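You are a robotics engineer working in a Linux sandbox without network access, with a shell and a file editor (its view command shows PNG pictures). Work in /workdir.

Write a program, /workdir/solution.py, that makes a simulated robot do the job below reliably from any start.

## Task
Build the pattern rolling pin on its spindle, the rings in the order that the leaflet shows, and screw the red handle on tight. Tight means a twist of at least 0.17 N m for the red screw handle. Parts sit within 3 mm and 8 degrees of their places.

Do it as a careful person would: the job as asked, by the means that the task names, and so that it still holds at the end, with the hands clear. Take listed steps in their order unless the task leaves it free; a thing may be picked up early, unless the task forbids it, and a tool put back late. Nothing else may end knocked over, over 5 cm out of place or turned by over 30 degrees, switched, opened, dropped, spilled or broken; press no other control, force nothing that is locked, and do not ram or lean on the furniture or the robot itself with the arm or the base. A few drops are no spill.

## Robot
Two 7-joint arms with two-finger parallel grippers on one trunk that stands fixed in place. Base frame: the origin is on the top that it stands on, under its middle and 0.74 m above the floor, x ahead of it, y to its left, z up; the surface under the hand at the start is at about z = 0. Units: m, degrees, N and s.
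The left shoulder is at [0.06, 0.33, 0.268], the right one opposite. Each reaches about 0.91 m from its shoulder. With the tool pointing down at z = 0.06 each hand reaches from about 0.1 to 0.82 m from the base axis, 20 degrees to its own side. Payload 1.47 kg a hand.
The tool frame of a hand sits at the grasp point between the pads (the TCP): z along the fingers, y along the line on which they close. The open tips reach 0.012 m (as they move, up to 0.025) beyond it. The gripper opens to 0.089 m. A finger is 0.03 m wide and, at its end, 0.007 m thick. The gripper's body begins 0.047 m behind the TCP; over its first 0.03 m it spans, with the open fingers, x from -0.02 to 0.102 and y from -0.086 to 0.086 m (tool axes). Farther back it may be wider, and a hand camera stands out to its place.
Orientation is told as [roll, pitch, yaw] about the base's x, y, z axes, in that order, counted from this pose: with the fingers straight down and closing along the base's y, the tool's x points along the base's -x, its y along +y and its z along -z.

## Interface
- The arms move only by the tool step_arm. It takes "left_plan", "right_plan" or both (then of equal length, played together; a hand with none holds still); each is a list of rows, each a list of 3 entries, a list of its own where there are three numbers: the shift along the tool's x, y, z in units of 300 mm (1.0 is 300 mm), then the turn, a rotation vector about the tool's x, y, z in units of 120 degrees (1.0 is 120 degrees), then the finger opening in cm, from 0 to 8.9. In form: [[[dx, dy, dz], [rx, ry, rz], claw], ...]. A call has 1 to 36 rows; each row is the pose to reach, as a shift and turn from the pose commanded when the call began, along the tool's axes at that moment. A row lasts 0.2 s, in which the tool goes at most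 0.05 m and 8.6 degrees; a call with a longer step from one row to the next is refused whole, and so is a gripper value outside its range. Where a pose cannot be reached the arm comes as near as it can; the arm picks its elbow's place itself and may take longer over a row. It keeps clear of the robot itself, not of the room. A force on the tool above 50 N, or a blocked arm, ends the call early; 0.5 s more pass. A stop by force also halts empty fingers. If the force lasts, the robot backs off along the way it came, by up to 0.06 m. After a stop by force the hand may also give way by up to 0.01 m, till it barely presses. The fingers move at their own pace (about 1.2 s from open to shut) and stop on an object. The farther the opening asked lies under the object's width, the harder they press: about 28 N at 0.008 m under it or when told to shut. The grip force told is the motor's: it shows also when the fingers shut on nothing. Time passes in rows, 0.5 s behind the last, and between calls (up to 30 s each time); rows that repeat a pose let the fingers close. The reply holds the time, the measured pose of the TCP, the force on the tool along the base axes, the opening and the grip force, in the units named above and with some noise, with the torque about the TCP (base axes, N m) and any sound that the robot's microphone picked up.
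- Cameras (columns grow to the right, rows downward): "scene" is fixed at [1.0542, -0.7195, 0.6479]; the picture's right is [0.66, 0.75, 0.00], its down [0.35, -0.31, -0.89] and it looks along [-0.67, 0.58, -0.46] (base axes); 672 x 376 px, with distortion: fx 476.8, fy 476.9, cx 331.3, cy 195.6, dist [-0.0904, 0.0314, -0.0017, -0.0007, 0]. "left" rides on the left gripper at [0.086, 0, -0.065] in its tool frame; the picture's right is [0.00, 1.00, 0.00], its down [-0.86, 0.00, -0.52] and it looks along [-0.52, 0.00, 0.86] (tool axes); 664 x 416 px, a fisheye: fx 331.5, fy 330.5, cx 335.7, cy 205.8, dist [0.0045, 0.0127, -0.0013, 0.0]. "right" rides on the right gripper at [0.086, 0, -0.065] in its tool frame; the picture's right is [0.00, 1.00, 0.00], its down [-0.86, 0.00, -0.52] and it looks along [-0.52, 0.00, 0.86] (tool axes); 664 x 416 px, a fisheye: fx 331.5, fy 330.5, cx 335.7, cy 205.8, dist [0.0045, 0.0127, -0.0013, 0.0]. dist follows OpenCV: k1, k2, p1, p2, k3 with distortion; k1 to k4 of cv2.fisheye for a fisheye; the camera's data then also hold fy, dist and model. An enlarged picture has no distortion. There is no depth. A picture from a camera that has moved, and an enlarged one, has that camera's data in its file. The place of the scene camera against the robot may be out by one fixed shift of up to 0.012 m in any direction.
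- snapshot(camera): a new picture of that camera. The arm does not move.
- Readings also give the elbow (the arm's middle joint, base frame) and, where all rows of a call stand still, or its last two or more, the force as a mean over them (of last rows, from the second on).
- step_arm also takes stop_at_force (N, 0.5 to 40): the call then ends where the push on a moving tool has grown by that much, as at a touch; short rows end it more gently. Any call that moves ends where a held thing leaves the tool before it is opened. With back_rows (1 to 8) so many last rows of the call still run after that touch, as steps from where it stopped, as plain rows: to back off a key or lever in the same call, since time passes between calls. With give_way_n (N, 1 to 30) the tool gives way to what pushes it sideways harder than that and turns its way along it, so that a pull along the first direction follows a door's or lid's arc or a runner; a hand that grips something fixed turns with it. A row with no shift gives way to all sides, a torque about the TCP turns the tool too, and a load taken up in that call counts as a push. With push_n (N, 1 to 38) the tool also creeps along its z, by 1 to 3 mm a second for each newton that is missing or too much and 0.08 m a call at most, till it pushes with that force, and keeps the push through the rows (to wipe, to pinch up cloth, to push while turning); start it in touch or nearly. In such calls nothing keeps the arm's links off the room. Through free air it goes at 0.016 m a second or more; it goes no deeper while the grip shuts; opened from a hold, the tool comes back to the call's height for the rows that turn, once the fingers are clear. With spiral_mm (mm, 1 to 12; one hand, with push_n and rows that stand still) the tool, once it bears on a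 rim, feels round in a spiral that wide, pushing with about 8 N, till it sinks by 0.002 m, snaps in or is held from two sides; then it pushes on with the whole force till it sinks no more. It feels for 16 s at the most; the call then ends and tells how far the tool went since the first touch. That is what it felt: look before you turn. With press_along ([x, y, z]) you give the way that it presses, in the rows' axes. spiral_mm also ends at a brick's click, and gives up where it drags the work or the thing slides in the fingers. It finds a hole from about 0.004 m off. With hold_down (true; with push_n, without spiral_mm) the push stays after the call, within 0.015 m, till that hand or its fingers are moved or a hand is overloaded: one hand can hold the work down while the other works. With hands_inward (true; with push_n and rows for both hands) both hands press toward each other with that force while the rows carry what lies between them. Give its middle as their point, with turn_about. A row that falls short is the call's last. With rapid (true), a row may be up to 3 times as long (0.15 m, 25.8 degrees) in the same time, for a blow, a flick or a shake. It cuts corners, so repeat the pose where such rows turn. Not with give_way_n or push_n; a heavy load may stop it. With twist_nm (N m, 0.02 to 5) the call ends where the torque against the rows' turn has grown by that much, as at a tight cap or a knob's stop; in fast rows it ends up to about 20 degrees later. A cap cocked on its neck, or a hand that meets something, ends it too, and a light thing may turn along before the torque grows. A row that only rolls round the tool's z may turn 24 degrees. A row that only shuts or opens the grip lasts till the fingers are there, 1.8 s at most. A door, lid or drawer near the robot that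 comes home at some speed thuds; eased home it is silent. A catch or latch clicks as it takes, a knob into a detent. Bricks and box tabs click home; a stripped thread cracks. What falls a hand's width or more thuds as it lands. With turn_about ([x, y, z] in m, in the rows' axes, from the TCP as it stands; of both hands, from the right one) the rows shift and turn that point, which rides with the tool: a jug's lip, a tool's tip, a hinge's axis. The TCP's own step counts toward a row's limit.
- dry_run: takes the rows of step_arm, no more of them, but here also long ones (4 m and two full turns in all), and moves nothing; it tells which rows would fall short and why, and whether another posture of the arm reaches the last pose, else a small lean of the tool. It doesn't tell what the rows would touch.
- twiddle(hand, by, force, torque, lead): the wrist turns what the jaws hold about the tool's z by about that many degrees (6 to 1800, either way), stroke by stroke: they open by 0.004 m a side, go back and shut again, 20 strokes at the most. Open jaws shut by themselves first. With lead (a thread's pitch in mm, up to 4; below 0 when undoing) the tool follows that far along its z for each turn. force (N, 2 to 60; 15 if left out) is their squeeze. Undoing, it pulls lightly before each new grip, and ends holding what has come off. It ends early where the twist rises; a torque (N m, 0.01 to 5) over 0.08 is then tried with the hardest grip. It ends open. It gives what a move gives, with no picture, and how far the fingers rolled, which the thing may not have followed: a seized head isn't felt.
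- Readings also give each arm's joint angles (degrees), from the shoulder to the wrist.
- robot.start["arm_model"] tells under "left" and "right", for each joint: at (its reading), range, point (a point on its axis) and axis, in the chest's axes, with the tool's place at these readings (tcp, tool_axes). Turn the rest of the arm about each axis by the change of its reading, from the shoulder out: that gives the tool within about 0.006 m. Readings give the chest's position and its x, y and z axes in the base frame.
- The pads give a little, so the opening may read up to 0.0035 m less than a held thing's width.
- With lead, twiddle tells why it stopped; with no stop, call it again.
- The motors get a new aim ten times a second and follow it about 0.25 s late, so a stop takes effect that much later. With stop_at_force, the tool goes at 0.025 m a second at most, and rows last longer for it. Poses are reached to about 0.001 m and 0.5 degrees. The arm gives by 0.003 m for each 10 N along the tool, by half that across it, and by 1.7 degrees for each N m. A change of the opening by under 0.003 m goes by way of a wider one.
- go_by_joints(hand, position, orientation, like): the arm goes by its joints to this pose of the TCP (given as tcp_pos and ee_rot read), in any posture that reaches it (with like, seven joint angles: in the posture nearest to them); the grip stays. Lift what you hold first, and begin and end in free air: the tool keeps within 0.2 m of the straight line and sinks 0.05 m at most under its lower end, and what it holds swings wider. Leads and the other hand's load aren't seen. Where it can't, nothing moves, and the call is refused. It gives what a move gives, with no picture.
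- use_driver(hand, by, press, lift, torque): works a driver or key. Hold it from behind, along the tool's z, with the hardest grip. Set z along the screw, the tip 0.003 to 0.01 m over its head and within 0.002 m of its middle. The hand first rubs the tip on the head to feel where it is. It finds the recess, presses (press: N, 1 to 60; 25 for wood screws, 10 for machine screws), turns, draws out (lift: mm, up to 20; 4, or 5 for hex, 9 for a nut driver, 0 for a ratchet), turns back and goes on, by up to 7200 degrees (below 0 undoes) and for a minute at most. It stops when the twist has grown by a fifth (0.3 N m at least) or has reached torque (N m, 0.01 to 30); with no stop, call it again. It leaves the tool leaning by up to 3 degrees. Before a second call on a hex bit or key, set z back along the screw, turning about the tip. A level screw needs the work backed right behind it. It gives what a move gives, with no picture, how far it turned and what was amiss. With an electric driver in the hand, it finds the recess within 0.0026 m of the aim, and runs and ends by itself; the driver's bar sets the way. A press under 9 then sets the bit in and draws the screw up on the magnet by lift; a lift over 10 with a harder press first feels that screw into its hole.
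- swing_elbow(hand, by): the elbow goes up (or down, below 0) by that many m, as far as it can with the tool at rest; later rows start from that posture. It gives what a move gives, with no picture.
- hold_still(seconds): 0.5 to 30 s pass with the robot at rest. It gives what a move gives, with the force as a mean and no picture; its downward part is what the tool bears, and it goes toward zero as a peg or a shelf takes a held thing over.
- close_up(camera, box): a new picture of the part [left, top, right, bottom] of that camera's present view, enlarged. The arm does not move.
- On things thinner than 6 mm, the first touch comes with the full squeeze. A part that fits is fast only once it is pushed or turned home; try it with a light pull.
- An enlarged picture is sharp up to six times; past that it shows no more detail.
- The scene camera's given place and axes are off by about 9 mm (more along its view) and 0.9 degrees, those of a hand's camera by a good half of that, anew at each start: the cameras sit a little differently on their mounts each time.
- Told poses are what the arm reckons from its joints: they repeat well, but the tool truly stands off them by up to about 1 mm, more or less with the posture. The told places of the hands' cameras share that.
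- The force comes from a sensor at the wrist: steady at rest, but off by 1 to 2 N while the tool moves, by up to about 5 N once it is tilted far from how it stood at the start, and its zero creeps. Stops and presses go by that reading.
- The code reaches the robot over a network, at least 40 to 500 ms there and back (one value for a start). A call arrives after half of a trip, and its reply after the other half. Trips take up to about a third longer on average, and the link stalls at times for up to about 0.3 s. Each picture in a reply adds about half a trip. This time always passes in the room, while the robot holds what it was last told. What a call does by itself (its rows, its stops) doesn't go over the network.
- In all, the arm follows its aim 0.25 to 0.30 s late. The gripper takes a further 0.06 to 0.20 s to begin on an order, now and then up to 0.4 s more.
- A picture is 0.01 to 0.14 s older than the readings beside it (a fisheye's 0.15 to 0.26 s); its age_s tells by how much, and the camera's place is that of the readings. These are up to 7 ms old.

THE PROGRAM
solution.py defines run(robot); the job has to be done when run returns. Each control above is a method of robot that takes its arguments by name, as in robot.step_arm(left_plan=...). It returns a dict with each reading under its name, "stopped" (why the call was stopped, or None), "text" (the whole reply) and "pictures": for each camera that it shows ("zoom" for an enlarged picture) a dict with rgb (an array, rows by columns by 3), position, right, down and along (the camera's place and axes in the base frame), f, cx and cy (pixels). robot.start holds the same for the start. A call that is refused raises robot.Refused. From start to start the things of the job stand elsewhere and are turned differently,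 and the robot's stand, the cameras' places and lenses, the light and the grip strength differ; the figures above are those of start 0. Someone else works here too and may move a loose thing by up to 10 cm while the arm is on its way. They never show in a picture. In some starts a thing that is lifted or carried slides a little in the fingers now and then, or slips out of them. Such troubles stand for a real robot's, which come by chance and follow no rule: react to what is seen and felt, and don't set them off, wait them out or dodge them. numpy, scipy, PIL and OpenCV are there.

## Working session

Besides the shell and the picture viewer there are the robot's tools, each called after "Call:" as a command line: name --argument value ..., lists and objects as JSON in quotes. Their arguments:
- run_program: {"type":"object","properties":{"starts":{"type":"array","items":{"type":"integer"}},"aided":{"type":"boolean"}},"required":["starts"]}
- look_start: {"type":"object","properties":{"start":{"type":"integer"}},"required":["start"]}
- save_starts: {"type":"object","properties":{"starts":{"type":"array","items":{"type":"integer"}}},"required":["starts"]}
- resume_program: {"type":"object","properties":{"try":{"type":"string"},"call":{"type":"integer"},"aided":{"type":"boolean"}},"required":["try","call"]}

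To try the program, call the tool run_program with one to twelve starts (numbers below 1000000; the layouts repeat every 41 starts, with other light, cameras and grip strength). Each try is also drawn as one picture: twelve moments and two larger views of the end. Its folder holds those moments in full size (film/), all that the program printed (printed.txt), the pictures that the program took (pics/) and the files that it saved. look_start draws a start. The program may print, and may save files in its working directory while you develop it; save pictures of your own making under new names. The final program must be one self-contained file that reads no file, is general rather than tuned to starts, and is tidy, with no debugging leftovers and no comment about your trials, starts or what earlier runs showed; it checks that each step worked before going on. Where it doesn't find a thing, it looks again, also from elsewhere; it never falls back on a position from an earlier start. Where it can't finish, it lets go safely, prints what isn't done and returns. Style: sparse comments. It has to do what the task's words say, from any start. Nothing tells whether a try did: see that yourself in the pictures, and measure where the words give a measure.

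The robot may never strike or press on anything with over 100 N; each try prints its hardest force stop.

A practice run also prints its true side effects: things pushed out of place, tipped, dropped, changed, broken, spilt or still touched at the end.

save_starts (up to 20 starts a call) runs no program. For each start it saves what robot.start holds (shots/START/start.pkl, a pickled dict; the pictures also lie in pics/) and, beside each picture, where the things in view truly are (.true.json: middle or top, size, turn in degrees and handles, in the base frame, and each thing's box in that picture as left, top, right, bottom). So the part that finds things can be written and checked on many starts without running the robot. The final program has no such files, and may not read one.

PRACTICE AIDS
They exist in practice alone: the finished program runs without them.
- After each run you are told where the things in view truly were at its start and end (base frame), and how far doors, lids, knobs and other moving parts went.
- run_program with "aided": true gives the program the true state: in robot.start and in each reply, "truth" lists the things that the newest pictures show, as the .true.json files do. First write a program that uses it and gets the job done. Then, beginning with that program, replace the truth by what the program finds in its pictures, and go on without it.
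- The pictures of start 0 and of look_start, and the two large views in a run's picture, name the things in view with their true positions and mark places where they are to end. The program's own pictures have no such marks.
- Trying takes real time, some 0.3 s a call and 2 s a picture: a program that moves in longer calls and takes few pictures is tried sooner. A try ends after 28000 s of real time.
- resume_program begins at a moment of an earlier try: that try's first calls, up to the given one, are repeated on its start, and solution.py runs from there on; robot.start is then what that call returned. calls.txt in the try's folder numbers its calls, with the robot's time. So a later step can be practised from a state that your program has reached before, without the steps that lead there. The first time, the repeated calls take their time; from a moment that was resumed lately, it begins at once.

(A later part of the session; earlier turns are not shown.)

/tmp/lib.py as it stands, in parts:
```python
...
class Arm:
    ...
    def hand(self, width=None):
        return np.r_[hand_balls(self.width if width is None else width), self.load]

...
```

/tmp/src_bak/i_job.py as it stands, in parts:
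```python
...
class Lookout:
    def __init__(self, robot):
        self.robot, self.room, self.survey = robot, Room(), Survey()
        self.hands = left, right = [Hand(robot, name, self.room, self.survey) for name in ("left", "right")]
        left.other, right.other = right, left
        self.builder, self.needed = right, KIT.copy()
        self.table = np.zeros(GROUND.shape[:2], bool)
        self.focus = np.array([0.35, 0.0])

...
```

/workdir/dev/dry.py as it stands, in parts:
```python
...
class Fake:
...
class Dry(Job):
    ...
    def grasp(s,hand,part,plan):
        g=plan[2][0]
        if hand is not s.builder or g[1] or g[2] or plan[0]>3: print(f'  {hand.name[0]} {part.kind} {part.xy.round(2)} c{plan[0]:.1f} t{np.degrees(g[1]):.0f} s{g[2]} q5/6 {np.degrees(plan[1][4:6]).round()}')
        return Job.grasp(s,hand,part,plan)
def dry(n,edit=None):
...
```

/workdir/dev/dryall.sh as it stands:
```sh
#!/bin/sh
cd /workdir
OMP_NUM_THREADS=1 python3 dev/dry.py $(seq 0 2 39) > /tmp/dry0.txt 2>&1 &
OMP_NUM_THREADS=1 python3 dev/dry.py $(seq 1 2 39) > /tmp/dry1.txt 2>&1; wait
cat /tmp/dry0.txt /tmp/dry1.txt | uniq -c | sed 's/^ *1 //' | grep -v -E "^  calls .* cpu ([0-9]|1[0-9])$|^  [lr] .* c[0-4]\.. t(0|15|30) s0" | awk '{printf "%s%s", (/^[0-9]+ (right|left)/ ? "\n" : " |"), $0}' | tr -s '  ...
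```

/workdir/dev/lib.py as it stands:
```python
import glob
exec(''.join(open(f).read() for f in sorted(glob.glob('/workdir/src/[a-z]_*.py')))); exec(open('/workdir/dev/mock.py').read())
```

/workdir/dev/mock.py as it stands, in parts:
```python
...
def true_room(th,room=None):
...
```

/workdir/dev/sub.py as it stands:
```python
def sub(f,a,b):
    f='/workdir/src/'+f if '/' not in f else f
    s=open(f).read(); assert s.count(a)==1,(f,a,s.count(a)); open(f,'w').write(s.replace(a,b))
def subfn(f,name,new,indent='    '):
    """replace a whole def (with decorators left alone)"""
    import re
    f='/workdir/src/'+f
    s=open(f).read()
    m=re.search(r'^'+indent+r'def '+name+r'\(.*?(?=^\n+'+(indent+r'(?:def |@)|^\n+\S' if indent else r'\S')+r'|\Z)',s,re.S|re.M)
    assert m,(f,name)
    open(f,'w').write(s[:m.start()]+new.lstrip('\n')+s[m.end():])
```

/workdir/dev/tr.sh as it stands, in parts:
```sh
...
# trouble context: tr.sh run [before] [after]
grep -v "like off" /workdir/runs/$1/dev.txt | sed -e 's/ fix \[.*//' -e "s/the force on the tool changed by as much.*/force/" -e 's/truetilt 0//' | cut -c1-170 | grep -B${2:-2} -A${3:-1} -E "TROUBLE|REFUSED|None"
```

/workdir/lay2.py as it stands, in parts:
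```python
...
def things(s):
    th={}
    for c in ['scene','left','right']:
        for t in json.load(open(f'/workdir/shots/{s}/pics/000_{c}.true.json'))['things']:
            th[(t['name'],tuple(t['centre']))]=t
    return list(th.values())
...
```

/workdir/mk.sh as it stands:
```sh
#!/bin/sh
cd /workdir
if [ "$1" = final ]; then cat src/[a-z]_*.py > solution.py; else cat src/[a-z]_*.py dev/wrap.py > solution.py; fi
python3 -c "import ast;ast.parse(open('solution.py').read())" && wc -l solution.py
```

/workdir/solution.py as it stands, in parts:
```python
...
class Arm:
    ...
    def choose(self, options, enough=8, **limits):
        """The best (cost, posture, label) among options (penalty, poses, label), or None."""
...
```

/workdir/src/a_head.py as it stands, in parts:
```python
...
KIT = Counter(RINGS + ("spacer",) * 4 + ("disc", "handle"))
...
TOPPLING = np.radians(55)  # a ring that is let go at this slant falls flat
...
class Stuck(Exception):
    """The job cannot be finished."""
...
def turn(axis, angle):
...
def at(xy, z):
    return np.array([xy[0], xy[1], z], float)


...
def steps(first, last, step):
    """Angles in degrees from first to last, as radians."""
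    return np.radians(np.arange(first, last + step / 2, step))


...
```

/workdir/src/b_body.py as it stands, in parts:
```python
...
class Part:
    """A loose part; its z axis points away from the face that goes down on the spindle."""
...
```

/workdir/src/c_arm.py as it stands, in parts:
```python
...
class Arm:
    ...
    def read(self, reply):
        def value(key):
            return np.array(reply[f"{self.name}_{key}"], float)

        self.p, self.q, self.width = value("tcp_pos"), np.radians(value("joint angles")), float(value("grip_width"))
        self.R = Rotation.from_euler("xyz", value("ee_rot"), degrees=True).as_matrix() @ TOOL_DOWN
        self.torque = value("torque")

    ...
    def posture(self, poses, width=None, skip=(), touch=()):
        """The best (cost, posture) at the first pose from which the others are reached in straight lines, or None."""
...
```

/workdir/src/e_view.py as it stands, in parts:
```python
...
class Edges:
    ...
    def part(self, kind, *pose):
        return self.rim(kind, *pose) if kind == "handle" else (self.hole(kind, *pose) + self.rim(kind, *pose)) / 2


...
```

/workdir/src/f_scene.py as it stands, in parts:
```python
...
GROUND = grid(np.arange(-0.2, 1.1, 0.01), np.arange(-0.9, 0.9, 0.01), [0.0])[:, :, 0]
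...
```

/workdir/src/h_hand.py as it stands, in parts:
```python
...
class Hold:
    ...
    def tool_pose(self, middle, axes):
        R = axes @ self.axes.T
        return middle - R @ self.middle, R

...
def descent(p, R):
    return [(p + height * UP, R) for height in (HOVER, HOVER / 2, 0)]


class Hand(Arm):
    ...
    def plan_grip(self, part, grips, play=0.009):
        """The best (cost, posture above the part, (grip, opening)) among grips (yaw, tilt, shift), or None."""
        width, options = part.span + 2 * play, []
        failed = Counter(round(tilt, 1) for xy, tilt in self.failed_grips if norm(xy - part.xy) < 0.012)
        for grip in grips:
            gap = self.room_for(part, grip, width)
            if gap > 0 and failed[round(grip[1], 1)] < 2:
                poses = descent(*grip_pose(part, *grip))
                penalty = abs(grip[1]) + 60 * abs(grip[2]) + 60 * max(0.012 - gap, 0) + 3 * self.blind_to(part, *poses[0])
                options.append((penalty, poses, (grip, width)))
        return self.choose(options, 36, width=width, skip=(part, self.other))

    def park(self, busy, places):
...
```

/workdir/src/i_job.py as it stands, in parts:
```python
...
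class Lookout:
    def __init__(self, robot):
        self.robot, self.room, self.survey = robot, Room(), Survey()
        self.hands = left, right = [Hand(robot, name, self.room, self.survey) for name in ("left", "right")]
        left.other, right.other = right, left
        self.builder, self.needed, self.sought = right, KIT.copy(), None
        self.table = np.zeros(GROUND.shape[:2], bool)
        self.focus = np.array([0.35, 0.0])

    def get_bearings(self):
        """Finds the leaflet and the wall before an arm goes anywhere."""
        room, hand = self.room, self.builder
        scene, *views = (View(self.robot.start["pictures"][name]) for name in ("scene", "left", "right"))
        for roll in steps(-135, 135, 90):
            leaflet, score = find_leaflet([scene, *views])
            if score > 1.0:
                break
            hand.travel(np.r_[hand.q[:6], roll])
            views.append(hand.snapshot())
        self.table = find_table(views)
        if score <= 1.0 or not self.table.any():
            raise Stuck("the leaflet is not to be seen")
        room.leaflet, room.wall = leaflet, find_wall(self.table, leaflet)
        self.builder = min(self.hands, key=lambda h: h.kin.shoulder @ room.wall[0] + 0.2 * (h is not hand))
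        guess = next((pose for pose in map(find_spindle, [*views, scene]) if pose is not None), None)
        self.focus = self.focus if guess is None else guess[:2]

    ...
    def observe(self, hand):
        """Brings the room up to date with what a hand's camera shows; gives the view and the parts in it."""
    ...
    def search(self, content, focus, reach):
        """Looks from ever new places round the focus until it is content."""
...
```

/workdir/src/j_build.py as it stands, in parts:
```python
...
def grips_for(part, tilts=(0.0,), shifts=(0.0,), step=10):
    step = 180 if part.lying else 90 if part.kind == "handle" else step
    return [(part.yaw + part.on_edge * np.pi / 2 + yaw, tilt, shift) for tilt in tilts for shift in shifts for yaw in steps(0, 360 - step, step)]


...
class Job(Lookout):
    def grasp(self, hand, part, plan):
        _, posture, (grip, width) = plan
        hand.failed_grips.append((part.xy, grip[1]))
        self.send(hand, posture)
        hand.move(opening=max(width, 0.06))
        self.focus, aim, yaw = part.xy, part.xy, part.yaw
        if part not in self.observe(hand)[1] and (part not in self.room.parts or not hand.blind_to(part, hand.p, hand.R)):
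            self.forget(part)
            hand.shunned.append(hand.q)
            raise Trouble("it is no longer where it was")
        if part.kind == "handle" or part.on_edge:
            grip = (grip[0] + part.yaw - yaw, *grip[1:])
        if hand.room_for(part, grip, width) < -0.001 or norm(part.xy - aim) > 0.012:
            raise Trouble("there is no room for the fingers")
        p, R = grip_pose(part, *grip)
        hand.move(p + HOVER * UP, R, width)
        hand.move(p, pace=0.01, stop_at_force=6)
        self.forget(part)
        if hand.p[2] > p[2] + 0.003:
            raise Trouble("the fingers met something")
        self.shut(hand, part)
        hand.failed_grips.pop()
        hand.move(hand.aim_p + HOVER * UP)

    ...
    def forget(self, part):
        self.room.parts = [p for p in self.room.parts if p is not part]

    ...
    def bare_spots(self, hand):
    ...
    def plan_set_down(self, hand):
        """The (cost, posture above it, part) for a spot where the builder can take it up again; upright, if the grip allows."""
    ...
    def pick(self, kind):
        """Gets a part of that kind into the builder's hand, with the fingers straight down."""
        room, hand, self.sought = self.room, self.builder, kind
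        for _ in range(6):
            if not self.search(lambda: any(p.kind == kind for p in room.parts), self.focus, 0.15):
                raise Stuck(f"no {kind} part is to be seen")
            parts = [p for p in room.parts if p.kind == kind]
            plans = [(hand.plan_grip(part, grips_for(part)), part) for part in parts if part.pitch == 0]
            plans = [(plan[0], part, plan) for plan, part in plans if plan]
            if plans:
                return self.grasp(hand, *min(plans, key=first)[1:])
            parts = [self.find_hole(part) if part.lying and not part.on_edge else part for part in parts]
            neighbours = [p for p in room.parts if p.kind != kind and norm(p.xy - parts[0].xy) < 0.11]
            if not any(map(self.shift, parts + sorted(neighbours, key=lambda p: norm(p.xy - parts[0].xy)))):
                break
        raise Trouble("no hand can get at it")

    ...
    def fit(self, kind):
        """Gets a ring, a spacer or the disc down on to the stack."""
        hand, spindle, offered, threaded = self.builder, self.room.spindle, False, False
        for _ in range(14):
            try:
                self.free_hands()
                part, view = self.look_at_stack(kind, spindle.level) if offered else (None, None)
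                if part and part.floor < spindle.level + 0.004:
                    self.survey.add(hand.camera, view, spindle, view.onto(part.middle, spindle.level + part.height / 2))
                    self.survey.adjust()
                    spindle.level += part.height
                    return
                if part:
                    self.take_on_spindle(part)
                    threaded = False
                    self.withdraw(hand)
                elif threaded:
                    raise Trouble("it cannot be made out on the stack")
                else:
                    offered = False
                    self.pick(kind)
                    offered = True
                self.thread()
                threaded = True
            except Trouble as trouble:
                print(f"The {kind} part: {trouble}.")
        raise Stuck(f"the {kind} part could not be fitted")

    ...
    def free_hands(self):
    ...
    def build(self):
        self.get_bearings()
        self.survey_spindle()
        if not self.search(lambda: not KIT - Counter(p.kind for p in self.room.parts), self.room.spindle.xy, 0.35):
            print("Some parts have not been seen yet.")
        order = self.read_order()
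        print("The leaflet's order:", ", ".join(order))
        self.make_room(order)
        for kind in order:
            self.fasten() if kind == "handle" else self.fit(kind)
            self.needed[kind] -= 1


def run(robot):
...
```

```bash
cd /workdir; cat > /tmp/d1.py <<'E'
src=open('/workdir/dev/dry.py').read().split("if __name__")[0]
exec(src)
j=Dry(Fake(8)); j.get_bearings(); true_room(things(8),j.room); j.survey.add=lambda *a:0
sp=j.room.spindle; rel=(GROUND-at(sp.xy,0))@turn('z',sp.yaw)
j.table=(rel[...,1]<.55)&(rel[...,1]>-.25)&(abs(rel[...,0])<.5); j.focus=sp.xy
p=[p for p in j.room.parts if p.kind=='green'][0]; p.pitch=np.pi/2
h=j.builder
plan=h.plan_grip(p,grips_for(p,steps(0,30,15))); print(plan)
def shut(hand,part):
    j.robot.obj[hand.name]=part.span; Job.shut(hand,part)
j.shut=shut
j.grasp(h,p,plan); print(h.hold.middle,h.hold.axes)
spots=j.bare_spots(h); print(len(spots))
for spot in spots[:3]:
    parts=[Part('green',spot,yaw,TOPPLING) for yaw in steps(0,340,20)]
    o=[(0,descent(*h.hold.tool_pose(p.middle,p.axes)),p) for p in parts]
    print([round(x[1][0][1][2,2],2) for x in o][:3], o[0][1][2][0])
    print([bool(h.posture(x[1],width=h.width+.018,skip=(h.other,))) for x in o])
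print(j.plan_set_down(h))
E
python3 /tmp/d1.py
```

```text
(np.float64(0.9643768564941655), array([ 0.7458, -0.3995, -0.7095,  2.7206,  0.0968,  1.1312, -2.4609]), ((np.float64(5.672320068981571), np.float64(0.5235987755982988), 0.0), 0.036))
  r green [ 0.26 -0.24] c1.0 t30 s0.0 q5/6 [ 6. 65.]
[-0.      0.      0.0302] [[-0.5    0.866  0.   ]
 [ 0.     0.     1.   ]
 [ 0.866  0.5   -0.   ]]
40
[np.float64(-0.71), np.float64(-0.71), np.float64(-0.71)] [ 0.265  -0.2651  0.0489]
[False, True, True, True, True, True, True, True, True, False, False, True, True, True, True, True, False, False]
[np.float64(-0.71), np.float64(-0.71), np.float64(-0.71)] [ 0.225  -0.2351  0.0489]
[False, False, True, True, True, True, True, True, True, False, True, True, True, True, True, True, False, False]
[np.float64(-0.71), np.float64(-0.71), np.float64(-0.71)] [ 0.385  -0.2651  0.0489]
[True, True, True, True, True, True, True, True, True, True, True, False, False, True, True, True, True, True]Traceback (most recent call last):
  File "/tmp/d1.py", line 19, in <module>
    print(j.plan_set_down(h))
          ~~~~~~~~~~~~~~~^^^
  File "<string>", line 1393, in plan_set_down
Trouble: there is no free spot for it
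```

```bash
cd /workdir; python3 - <<'E'
exec(open('dev/sub.py').read())
sub('h_hand.py','''        return self.choose(options, 36, width=width, skip=(part, self.other))
''','''        hold, self.hold = self.hold, None
        plan = self.choose(options, 36, width=width, skip=(part, self.other))
        self.hold = hold
        return plan
''')
E
python3 /tmp/d1.py 2>&1 | tail -3
./mk.sh; (cat dev/stand.py; echo "STAND=['green','spacer','disc','brown','blue','yellow']") >> solution.py; tail -30 runs/023_start8/calls.txt | cut -c1-100
```

```text
[np.float64(-0.71), np.float64(-0.71), np.float64(-0.71)] [ 0.385  -0.2651  0.0489]
[True, True, True, True, True, True, True, True, True, True, True, False, False, True, True, True, True, True]
(np.float64(1.1457451988517564), array([ 1.1338, -0.1877, -0.1675,  2.707 , -0.6257,  1.2676,  1.7279]), <__main__.Part object at 0x7f8809560150>)
1766 solution.py
140 205.8 s snapshot
141 206.8 s step_arm
142 209.8 s step_arm
143 211.4 s step_arm
144 212.8 s step_arm
145 215.7 s go_by_joints
146 218.4 s go_by_joints
147 219.2 s step_arm
148 224.7 s step_arm
149 226.3 s step_arm
150 227.5 s step_arm
151 228.9 s go_by_joints
152 230.4 s go_by_joints
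153 231.9 s go_by_joints
154 232.7 s step_arm
155 232.8 s snapshot
156 233.3 s close_up
157 236.6 s go_by_joints
158 239.3 s go_by_joints
159 240.3 s go_by_joints
160 241.1 s step_arm
161 242.1 s step_arm
162 242.2 s snapshot
163 243.7 s step_arm
164 246.8 s step_arm
165 248.4 s step_arm
166 249.6 s step_arm
167 282.9 s step_arm
168 284.4 s step_arm
169 285.6 s step_arm
```

Call:
run_program --starts '[8]' --aided true

```text
start 8: the program ran to its end; ended at 606 s after 501 calls; force stops 0; side effects: none; picture: runs/024_start8/film.png
truly, at the start (base frame, m): green leaf ring middle [0.264, -0.245, 0.009], turned 55.0 degrees; white spacer middle [0.263, -0.014, 0.005], turned 130.0 degrees; yellow dot ring middle [0.311, 0.097, 0.009], turned 108.0 degrees; white spacer middle [0.687, -0.018, 0.005], turned -18.0 degrees; red diamond ring middle [0.561, -0.048, 0.009], turned -37.0 degrees; white spacer middle [0.348, -0.17, 0.005], turned -97.0 degrees; blue stripe ring middle [0.492, 0.103, 0.009], turned -135.0 degrees; white spacer middle [0.654, -0.106, 0.005], turned 163.0 degrees; brown cross ring middle [0.207, -0.11, 0.009], turned -17.0 degrees; wooden end disc middle [0.601, 0.064, 0.005], turned 159.0 degrees; red screw handle middle [0.43, -0.158, 0.028], turned 121.0 degrees; square spindle middle [0.4, -0.07, 0.123], turned 0.0 degrees; pin leaflet middle [0.606, 0.332, 0.133], turned -2.0 degrees
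truly, at the end (base frame, m): green leaf ring middle [0.276, -0.199, 0.009], turned -1.0 degrees; white spacer middle [0.263, -0.014, 0.005], turned 130.0 degrees; yellow dot ring middle [0.318, 0.07, 0.009], turned -123.0 degrees; white spacer middle [0.687, -0.018, 0.005], turned -18.0 degrees; red diamond ring middle [0.561, -0.048, 0.009], turned -37.0 degrees; white spacer middle [0.348, -0.17, 0.005], turned -97.0 degrees; blue stripe ring middle [0.438, 0.069, 0.009], turned 132.0 degrees; white spacer middle [0.53, -0.16, 0.005], turned -3.0 degrees; brown cross ring middle [0.24, -0.119, 0.028], turned 49.0 degrees; wooden end disc middle [0.602, 0.071, 0.024], turned -90.0 degrees; red screw handle middle [0.43, -0.158, 0.028], turned 121.0 degrees
The leaflet's order: green, spacer, yellow, spacer, red, spacer, blue, spacer, brown, disc, handle
disc it is no longer where it was
Looking round: there is no free way for the left arm.
yellow it is no longer where it was
Not done: test over. Not fitted: green, spacer, spacer, spacer, spacer, disc, brown, blue, yellow, red, handle.
```

```bash
cd /workdir; grep -v "like off" runs/024_start8/dev.txt | sed -e 's/ fix \[.*//' -e "s/the force on the tool changed by as much.*/force/" | cut -c1-170 | awk '/^#1[5-9][0-9]|^#[2-5][0-9][0-9]/'
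```

```text
#154 230s observe right [ 0.42 -0.1   0.46] seen 6 known 6 worst 2.4 spacer
#154 230s FOUND green True [(array([ 0.2689, -0.2401]), np.float64(84.03380995252074))]
#154 230s GRASP right green [ 0.2689 -0.2401] cost 1.0 [354.  15.] 0.0 [  35.  -28.  -18.  160.   -2.   60. -153.]
#159 236s observe right [ 0.28 -0.24  0.12] seen 2 known 6 worst 1.3 green
#164 247s REFUSED go_by_joints it found no way there; nothing moved [ 79. -16.  -6. 148. -31.  76.  74.]
#169 255s    step_arm {'stopped': "stopped in row 4 (right hand): force
#172 259s set down [ 0.25 -0.14]
#177 263s observe right [ 0.26 -0.1   0.46] seen 5 known 6 worst 2.4 spacer
#212 267s observe right [ 0.34 -0.1   0.46] seen 7 known 7 worst 3.1 spacer
#212 267s FOUND spacer True [(array([ 0.5414, -0.1703]), np.float64(79.57747154594767))]
#212 267s GRASP right spacer [ 0.5414 -0.1703] cost 0.7 [170.   0.] 0.0 [ 14.  16.   4. 118.  -2.  46.  30.]
#217 280s observe right [ 0.54 -0.17  0.11] seen 2 known 7 worst 2.0 red
#225 297s    step_arm {'stopped': "stopped in row 7 (right hand): force
#228 301s set down [ 0.53 -0.16]
#233 305s observe right [ 0.5  -0.4   0.46] seen 8 known 8 worst 19.2 brown
#292 310s observe right [ 0.42 -0.1   0.46] seen 8 known 9 worst 3.7 disc
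#292 310s FOUND disc True [(array([0.6031, 0.0674]), np.float64(-0.6366197723675814))]
#292 310s GRASP right disc [0.6031 0.0674] cost 1.5 [269.   0.] 0.0 [ 38.  48.  -2.  66.   2.  66. -54.]
#297 328s observe right [0.6  0.07 0.11] seen 2 known 9 worst 162.5 disc
#297 328s grasp TROUBLE it is no longer where it was
#301 332s observe right [ 0.42 -0.1   0.46] seen 7 known 9 worst 2.5 spacer
#304 337s observe right [ 0.42 -0.1   0.46] seen 6 known 9 worst 2.3 spacer
#307 342s observe right [0.26 0.   0.46] seen 4 known 9 worst 2.2 handle
#314 348s observe right [ 0.58 -0.4   0.46] seen 7 known 9 worst 19.2 brown
#319 354s observe right [ 0.18 -0.5   0.46] seen 5 known 9 worst 2.1 handle
#326 362s observe right [0.26 0.1  0.46] seen 6 known 9 worst 2.4 spacer
#329 369s park right [-19. -25.  -0.  70.  -0.  90. -30.]
#338 387s observe left [0.58 0.1  0.46] seen 7 known 9 worst 2.7 spacer
#343 396s park right [ 80. -25.  45.  70.   0. 120. -30.]
#348 401s observe left [ 0.1  -0.2   0.46] seen 7 known 9 worst 160.1 disc
#348 401s FOUND disc False []
#357 420s park left [-116.  -27.  -46.   70.   -2.  120.  -63.]
#362 426s observe right [ 0.42 -0.1   0.46] seen 6 known 9 worst 2.7 spacer
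#365 430s observe right [ 0.42 -0.1   0.46] seen 6 known 9 worst 2.3 spacer
#369 434s observe right [ 0.26 -0.    0.46] seen 4 known 9 worst 2.0 handle
#376 439s observe right [ 0.58 -0.4   0.46] seen 7 known 9 worst 19.2 brown
#381 446s observe right [ 0.18 -0.5   0.46] seen 5 known 9 worst 2.1 spacer
#387 455s observe right [0.26 0.1  0.46] seen 6 known 9 worst 2.6 spacer
#390 462s park right [-19. -25.  -0.  70.  -0.  90. -30.]
#392 466s REFUSED go_by_joints it found no way there; nothing moved [-38. -66. -25.  39.   4.  94. -86.]
#393 467s REFUSED go_by_joints it found no way there; nothing moved [-38. -66. -25.  39.   4.  94. -86.]
#400 475s observe left [0.58 0.1  0.46] seen 7 known 9 worst 2.6 spacer
#405 485s park right [ 79. -26.  45.  70.   1. 120. -31.]
#409 490s observe left [ 0.1  -0.2   0.46] seen 6 known 9 worst 2.2 spacer
#416 498s observe left [0.26 0.3  0.46] seen 0 known 9 worst 0.0 
#416 498s FOUND brown False []
#423 508s park left [-116.  -27.  -47.  100.   -1.  120. -107.]
#429 513s observe right [ 0.42 -0.1   0.46] seen 8 known 9 worst 3.0 blue
#429 513s FOUND blue True [(array([0.4524, 0.0584]), np.float64(17.188733853924695))]
#429 513s GRASP right blue [0.4524 0.0584] cost 0.7 [287.   0.] 0.0 [ 46.  22.  -2. 106.   1.  51. -63.]
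#434 518s observe right [0.45 0.06 0.12] seen 2 known 9 worst 1.1 spacer
#442 533s    step_arm {'stopped': "stopped in row 7 (right hand): force
#445 537s set down [0.45 0.07]
#450 541s observe right [ 0.42 -0.1   0.46] seen 7 known 9 worst 2.7 blue
#455 547s observe right [ 0.34 -0.    0.46] seen 8 known 10 worst 3.2 yellow
#455 547s FOUND yellow True [(array([0.3315, 0.0579]), np.float64(-18.461973398659858))]
#455 547s GRASP right yellow [0.3315 0.0579] cost 0.5 [252.   0.] 0.0 [ 46.   9.   9. 125.  -2.  46. -15.]
#460 552s observe right [0.33 0.06 0.12] seen 3 known 10 worst 2.0 red
#460 552s grasp TROUBLE it is no longer where it was
#464 555s observe right [ 0.42 -0.1   0.46] seen 9 known 10 worst 3.1 yellow
#464 555s FOUND yellow True [(array([0.3325, 0.0583]), np.float64(-18.461973398659858))]
#464 555s GRASP right yellow [0.3325 0.0583] cost 0.6 [252.   0.] 0.0 [ 63.   9.  -8. 125.   2.  46. -18.]
#469 560s observe right [0.33 0.06 0.12] seen 4 known 10 worst 2.0 red
#477 575s    step_arm {'stopped': "stopped in row 7 (right hand): force
#480 580s set down [0.33 0.07]
#487 589s park left [ -55.  -23.   44.   70.   -2.  120. -104.]
#491 592s observe right [0.18 0.1  0.46] seen 9 known 10 worst 2.6 spacer
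#497 606s park right [ 80. -25.  45. 100.   0. 120.  15.]
#497 606s cpu 67
```

View /workdir/runs/024_start8/film.png

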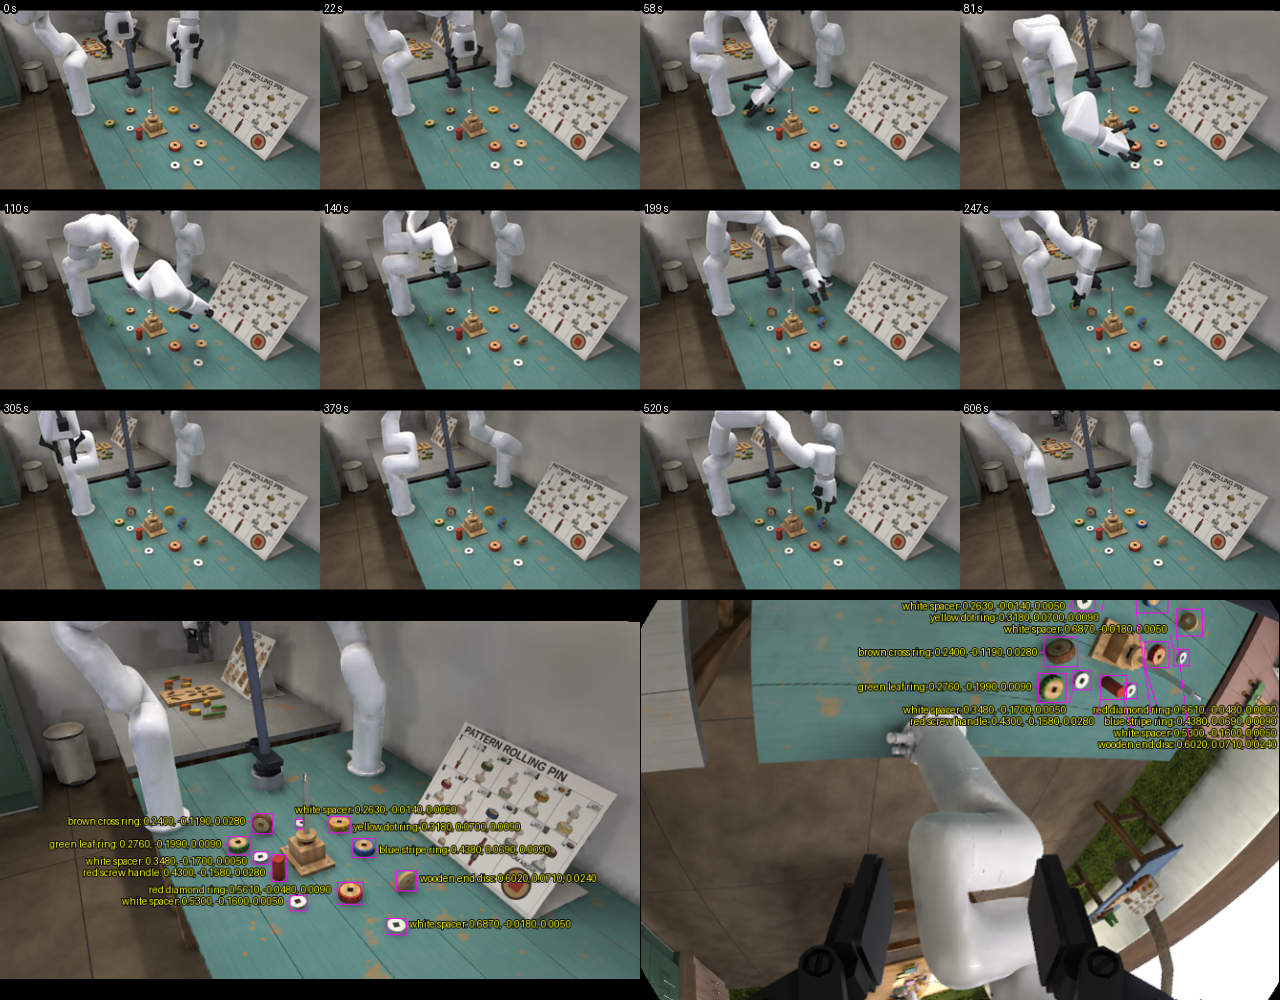

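```bash
cd /workdir; cat /tmp/v.py; python3 /tmp/v.py 024_start8:297 024_start8:301 024_start8:460 024_start8:348; python3 dev/edge.py disc 024_start8 2>&1 | tail -40
```

```text
exec(open('dev/lib.py').read())
out=[]
for a in sys.argv[1:]:
    run,n=a.split(':');n=int(n)
    v=View(pic(run,n),fix_at(run,n)); out.append(cv2.resize(bgr(v.picture['rgb']),(664,416)))
while len(out)%2: out.append(out[0]*0)
cv2.imwrite('pics/m.png',np.vstack([np.hstack(out[i:i+2]) for i in range(0,len(out),2)]))
start8 373 snapshot disc ok [ 0.1 -3.7] yaw 3 vs 90.0
start8 380   edge in view disc d 0.94 h 0.54 spotted False
start8 380 snapshot disc FALSE [ 0.2737 -0.2057]
start8 380 snapshot disc FALSE [ 0.2414 -0.1135]
start8 386   edge in view disc d 0.63 h 0.54 spotted True
start8 386 snapshot disc ok [ 0.8 -2.1] yaw 4 vs 90.0
start8 386 snapshot disc FALSE [ 0.2749 -0.1959]
start8 386 snapshot disc FALSE [ 0.2409 -0.1228]
start8 400   edge in view disc d 0.53 h 0.55 spotted True
start8 400 snapshot disc FALSE [ 0.2809 -0.1962]
start8 400 snapshot disc FALSE [ 0.2378 -0.1196]
start8 400 snapshot disc ok [ 0.6 -2.5] yaw 177 vs 90.0
start8 409   edge in view disc d 0.82 h 0.55 spotted True
start8 409 snapshot disc ok [-0.9 -4. ] yaw 169 vs 90.0
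start8 409 snapshot disc FALSE [ 0.241  -0.1192]
start8 415   edge in view disc d 0.65 h 0.55 spotted True
start8 415 snapshot disc ok [-2.1 -2.6] yaw 6 vs 90.0
start8 428   edge in view disc d 0.56 h 0.54 spotted True
start8 428 snapshot disc ok [ 0.5 -3.3] yaw 177 vs 90.0
start8 428 snapshot disc FALSE [ 0.2396 -0.1197]
start8 433   edge in view disc d 0.25 h 0.18 spotted True
start8 433 snapshot disc ok [-0.7 -0.3] yaw 3 vs 90.0
start8 434 close_up disc ok [-0.4 -0.5] yaw 178 vs 90.0
start8 449   edge in view disc d 0.56 h 0.54 spotted True
start8 449 snapshot disc ok [ 1.2 -3.1] yaw 176 vs 90.0
start8 454   edge in view disc d 0.56 h 0.54 spotted False
start8 454 snapshot disc FALSE [0.2089 0.2679]
start8 454 snapshot disc FALSE [ 0.2776 -0.1975]
start8 454 snapshot disc FALSE [ 0.237  -0.1221]
start8 459   edge in view disc d 0.30 h 0.18 spotted False
start8 463   edge in view disc d 0.56 h 0.54 spotted True
start8 463 snapshot disc ok [ 0.5 -3.4] yaw 175 vs 90.0
start8 463 snapshot disc FALSE [ 0.2405 -0.1196]
start8 468   edge in view disc d 0.30 h 0.18 spotted False
start8 491   edge in view disc d 0.65 h 0.54 spotted True
start8 491 snapshot disc ok [ 1.2 -2.5] yaw 8 vs 90.0
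start8 491 snapshot disc FALSE [ 0.2412 -0.1239]
start8 491 snapshot disc FALSE [ 0.2749 -0.1959]
start8 491 snapshot disc FALSE [0.4356 0.0686]
Counter({'disc': 2116})
```

View /workdir/pics/m.png

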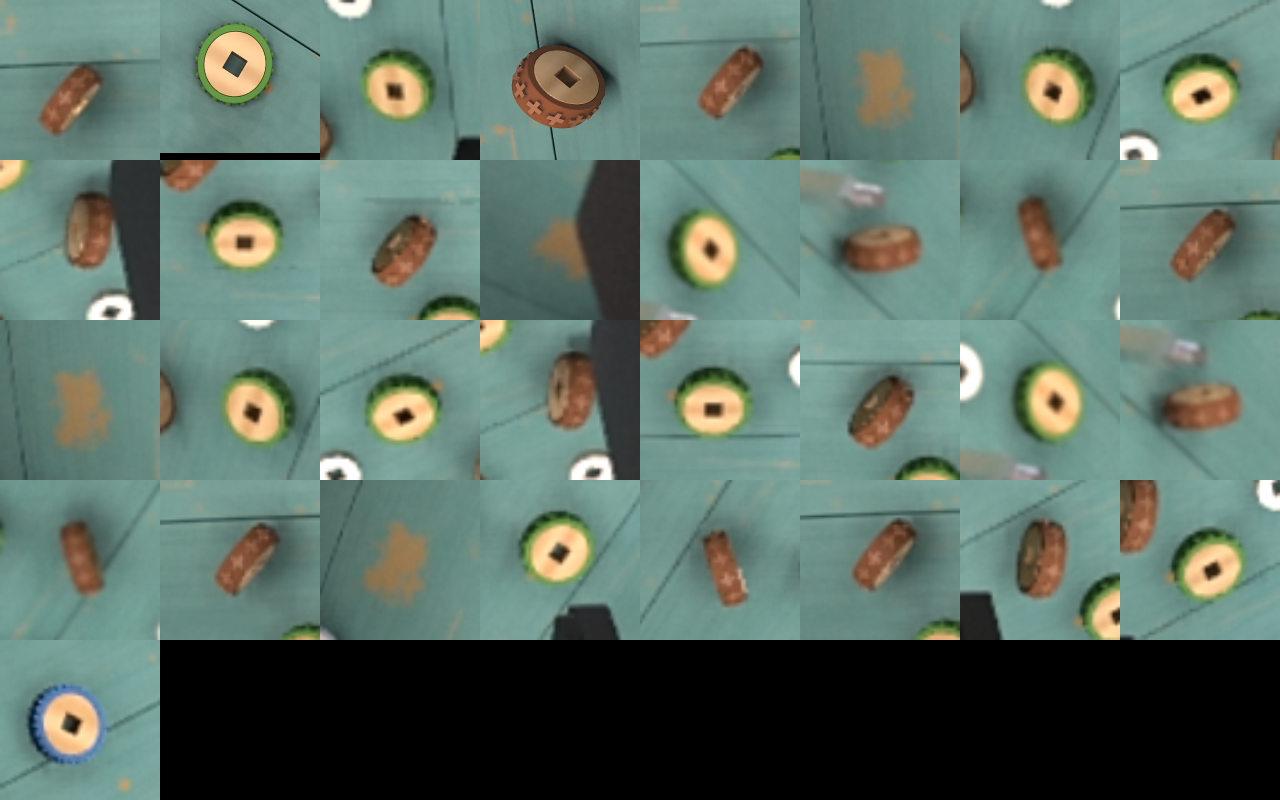

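```bash
cd /workdir; sleep 3; cp pics/m.png pics/m_false.png; python3 /tmp/v.py 024_start8:297 024_start8:301 024_start8:460 024_start8:348; cp pics/m.png pics/m2.png
```

```text
(no output)
```

View /workdir/pics/m2.png

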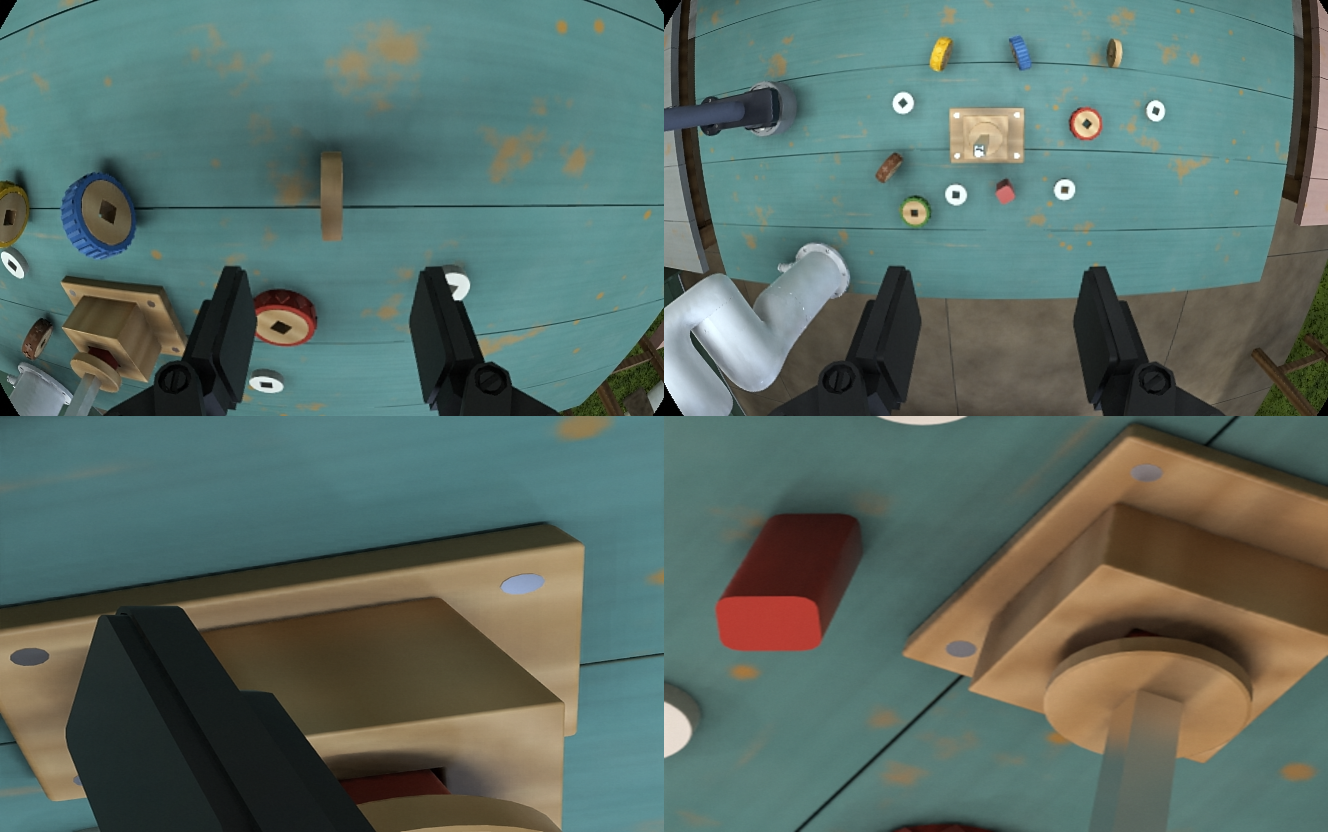

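```bash
cd /workdir; python3 - <<'E'
exec(open('dev/sub.py').read())
sub('j_build.py','''        room, hand, self.sought = self.room, self.builder, kind
        for _ in range(6):
            if not self.search(lambda: any(p.kind == kind for p in room.parts), self.focus, 0.15):
                raise Stuck(f"no {kind} part is to be seen")
''','''        room, hand = self.room, self.builder
        for _ in range(6):
            if not self.search(lambda: any(p.kind == kind for p in room.parts), self.focus, 0.15):
                if self.sought:
                    raise Stuck(f"no {kind} part is to be seen")
                self.sought = kind
                continue
''')
sub('j_build.py','''        for _ in range(14):
            try:
                self.free_hands()
                part, view''','''        for attempt in range(14):
            if attempt == 4:
                self.sought = kind
            try:
                self.free_hands()
                part, view''')
sub('j_build.py','''            self.needed[kind] -= 1
''','''            self.needed[kind] -= 1
            self.sought = None
''')
sub('j_build.py','''            self.forget(part)
            hand.shunned.append(hand.q)
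''','''            self.forget(part)
            if self.sought:
                self.observe(hand)
            hand.shunned.append(hand.q)
''')
sub('i_job.py','''        self.builder, self.needed, self.sought = right, KIT.copy(), None
''','''        self.builder, self.needed = right, KIT.copy()
        self.sought = None  # a kind of part that may have rolled on to its edge
''')
E
./mk.sh; time dev/dryall.sh
```

```text
1775 solution.py
10 right [0.23 0.2 ] | r spacer [0.01 0.09] c1.6 t-20 s0.0 q5/6 [-2. 64.]
30 right [0.23 0.15] | r brown [0.12 0.23] c3.2 t-20 s0.0 q5/6 [30. 26.] |Making room: there is no free way for the right arm. | r brown [0.12 0.23] c3.1 t-20 s0.0 q5/6 [21. 24.] |The brown part: there is no free way for the right arm. | l brown [0.12 0.23] c3.1 t40 s0.0 q5/6 [19. 78.] | calls 245 cpu 26
34 right [0.23 0.15] | l spacer [0.1 0.43] c3.1 t50 s0.0 q5/6 [-21. 85.] | r spacer [0.09 0.02] c5.9 t30 s0.0 q5/6 [16. 65.]
38 right [0.18 0.05] | 14 The spacer part: no hand can get at it. | STUCK the spacer part could not be fitted | calls 120 cpu 30
7 right [ 0.5 -0.07] |The spacer part: there is no free way for the left arm. |The spacer part: there is no free way for the left arm. | l spacer [0.82 0.1 ] c3.5 t40 s0.0 q5/6 [59. 23.] |The spacer part: there is no free way for the left arm. | l spacer [0.82 0.1 ] c3.7 t40 s0.0 q5/6 [-37. 23.] |The spacer part: there is no free way for the left arm. | l spacer [0.82 0.1 ] c4.0 t-20 s0.0 q5/6 [45. 62.] |The spacer p
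11 right [ 0.5 -0.07] |The red part: there is no free way for the left arm. |The red part: there is no free way for the left arm. | calls 240 cpu 27
31 right [ 0.4 -0.07] | 2 The red part: there is no free way for the left arm. |The red part: there is no free way for the left arm. | calls 227 cpu 34
real	4m58.363s
user	9m32.298s
sys	0m1.169s
```

```bash
cd /workdir; cat /tmp/dry0.txt /tmp/dry1.txt | awk '/^[0-9]+ (right|left)/{p=($1==7||$1==11||$1==31||$1==38||$1==30||$1==34||$1==28)} p' | uniq -c | cut -c1-150; cat dev/base.py
```

```text
      1 28 right [0.23 0.05]
      1   r red [ 0.05 -0.21] c2.4 t30 s0.0 q5/6 [ 6. 70.]
      1   calls 189 cpu 11
      1 30 right [0.23 0.15]
      1   r brown [0.12 0.23] c3.2 t-20 s0.0 q5/6 [30. 26.]
      1 Making room: there is no free way for the right arm.
      1   r blue [0.27 0.38] c2.3 t15 s0.0 q5/6 [-2. 56.]
      1   l spacer [0.47 0.32] c0.7 t0 s0.0 q5/6 [ 0. 37.]
      1   r brown [0.12 0.23] c3.1 t-20 s0.0 q5/6 [21. 24.]
      1 The brown part: there is no free way for the right arm.
      1   l brown [0.12 0.23] c3.1 t40 s0.0 q5/6 [19. 78.]
      1   calls 245 cpu 26
      1 34 right [0.23 0.15]
      1   r red [ 0.11 -0.17] c3.6 t0 s0.0 q5/6 [153. -39.]
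      1   l spacer [0.1  0.43] c3.1 t50 s0.0 q5/6 [-21.  85.]
      1   r spacer [0.09 0.02] c5.9 t30 s0.0 q5/6 [16. 65.]
      1   r disc [0.19 0.48] c3.8 t30 s0.0 q5/6 [ 1. 35.]
      1   calls 261 cpu 14
      1 38 right [0.18 0.05]
      1   r red [ 0.05 -0.17] c4.4 t0 s0.0 q5/6 [155. -39.]
     14 The spacer part: no hand can get at it.
      1   STUCK the spacer part could not be fitted
      1   calls 120 cpu 30
      1 7 right [ 0.5  -0.07]
      1   r red [ 0.85 -0.07] c3.1 t30 s0.0 q5/6 [ 0. 36.]
      1   l spacer [0.82 0.1 ] c3.0 t30 s0.0 q5/6 [-3. 29.]
      1 The spacer part: there is no free way for the left arm.
      1   l spacer [0.82 0.1 ] c3.1 t30 s0.0 q5/6 [14. 29.]
      1 The spacer part: there is no free way for the left arm.
      1   l spacer [0.82 0.1 ] c3.5 t40 s0.0 q5/6 [59. 23.]
      1 The spacer part: there is no free way for the left arm.
      1   l spacer [0.82 0.1 ] c3.7 t40 s0.0 q5/6 [-37.  23.]
      1 The spacer part: there is no free way for the left arm.
      1   l spacer [0.82 0.1 ] c4.0 t-20 s0.0 q5/6 [45. 62.]
      1 The spacer part: there is no free way for the left arm.
      1   l spacer [0.82 0.1 ] c4.1 t-20 s0.0 q5/6 [11. 57.]
      1 The spacer part: there is no free way for the left arm.
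      1   r brown [0.7  0.07] c2.4 t15 s0.0 q5/6 [-11.  50.]
      1   calls 244 cpu 36
      1 11 right [ 0.5  -0.07]
      1   l red [0.68 0.15] c1.8 t0 s0.0 q5/6 [-0. 57.]
      1 The red part: there is no free way for the left arm.
      1   l red [0.68 0.15] c1.9 t0 s0.0 q5/6 [ 9. 58.]
      1 The red part: there is no free way for the left arm.
      1   r disc [ 0.83 -0.01] c4.9 t30 s0.0 q5/6 [ 4. 42.]
      1   r handle [ 0.73 -0.03] c2.1 t15 s0.0 q5/6 [ 4. 58.]
      1   calls 240 cpu 27
      1 31 right [ 0.4  -0.07]
      1   l red [0.61 0.18] c1.2 t0 s0.0 q5/6 [-1. 49.]
      2 The red part: there is no free way for the left arm.
      1   r red [0.5  0.05] c1.5 t15 s0.0 q5/6 [12. 52.]
      1 The red part: there is no free way for the left arm.
      1   r red [0.5  0.05] c1.5 t15 s0.0 q5/6 [12. 52.]
      1   r blue [ 0.22 -0.25] c3.5 t0 s0.0 q5/6 [153. -39.]
      1   calls 227 cpu 34
import numpy as np, cv2, pickle
from scipy.spatial.transform import Rotation as Rot
np.set_printoptions(precision=4,suppress=True,linewidth=200)
R0=np.diag([-1.,1,-1])
def toolR(yaw,tilt=0):
    # tilt>0: camera side up
    return Rot.from_euler('z',yaw,degrees=True).as_matrix()@R0@Rot.from_euler('y',tilt,degrees=True).as_matrix()
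def project(pic,P):
    P=np.atleast_2d(P)-pic['position']
    c=P@np.array([pic['right'],pic['down'],pic['along']]).T
    f=pic['f'];fy=pic.get('fy',f)
    m=pic.get('model')
    if m=='fisheye':
        r=np.hypot(c[:,0],c[:,1])+1e-12; th=np.arctan2(r,c[:,2]); k=pic['dist']
        d=th*(1+k[0]*th**2+k[1]*th**4+k[2]*th**6+k[3]*th**8); x=c[:,0]/r*d;y=c[:,1]/r*d
    else:
        x=c[:,0]/c[:,2];y=c[:,1]/c[:,2]
        if m:
            k1,k2,p1,p2,k3=pic['dist'];r2=x*x+y*y;g=1+k1*r2+k2*r2**2+k3*r2**3
            x,y=x*g+2*p1*x*y+p2*(r2+2*x*x),y*g+p1*(r2+2*y*y)+2*p2*x*y
    return np.stack([f*x+pic['cx'],fy*y+pic['cy']],1)
class Arm:
    def __init__(s,robot,h):
        s.robot=robot;s.h=h;s.take(robot.start);s.cp,s.cR=s.p.copy(),s.R.copy();s.g=8.9
    def take(s,r):
        s.r=r;h=s.h
        s.p=np.array(r[h+'_tcp_pos']);s.R=Rot.from_euler('xyz',r[h+'_ee_rot'],degrees=True).as_matrix()@R0
        s.q=np.array(r[h+'_joint angles']);s.F=np.array(r[h+'_contact_force']);s.T=np.array(r[h+'_torque']);s.w=r[h+'_grip_width']
        return r
    def sync(s): s.cp,s.cR=s.p.copy(),s.R.copy()
    def show(s,tag=''):
        r=s.r;print(tag,'t',r['clock'],'p',s.p,'err',(s.p-s.cp)*1000,'rerr',np.degrees(Rot.from_matrix(s.R@s.cR.T).as_rotvec()).round(2),'F',s.F,'T',s.T,'w',s.w,r[s.h+'_grip_force'],'q',s.q,'stop',r['stopped'],{k:v for k,v in r.items() if not k.startswith(('left_','right_','chest','text','clock','truth','pictures','stopped'))})
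    def move(s,p=None,R=None,g=None,step=0.045,hold=0,tag=None,**kw):
        p=s.cp if p is None else np.array(p,float);R=s.cR if R is None else R
        if g is not None:s.g=g
        d=s.cR.T@(p-s.cp);w=np.degrees(Rot.from_matrix(s.cR.T@R).as_rotvec())
        n=int(max(1,np.ceil(np.linalg.norm(d)/step),np.ceil(np.linalg.norm(w)/8.3)))
        rows=[[(d*i/n/.3).tolist(),(w*i/n/120).tolist(),s.g] for i in list(range(1,n+1))+[n]*hold]
        r=s.take(s.robot.step_arm(**{s.h+'_plan':rows},**kw))
        s.cp,s.cR=p.copy(),R.copy()
        if tag is not None: s.show(tag)
        if r['stopped'] or kw.get('push_n') or kw.get('give_way_n'): s.sync()
        return r
def zoom(robot,cam,pic,P,half):
    u=project(pic,P)[0]
    return robot.close_up(camera=cam,box=[float(u[0]-half),float(u[1]-half),float(u[0]+half),float(u[1]+half)])['pictures']['zoom']
def find(r,name): return [t for t in r['truth'] if name in t['name']]
```

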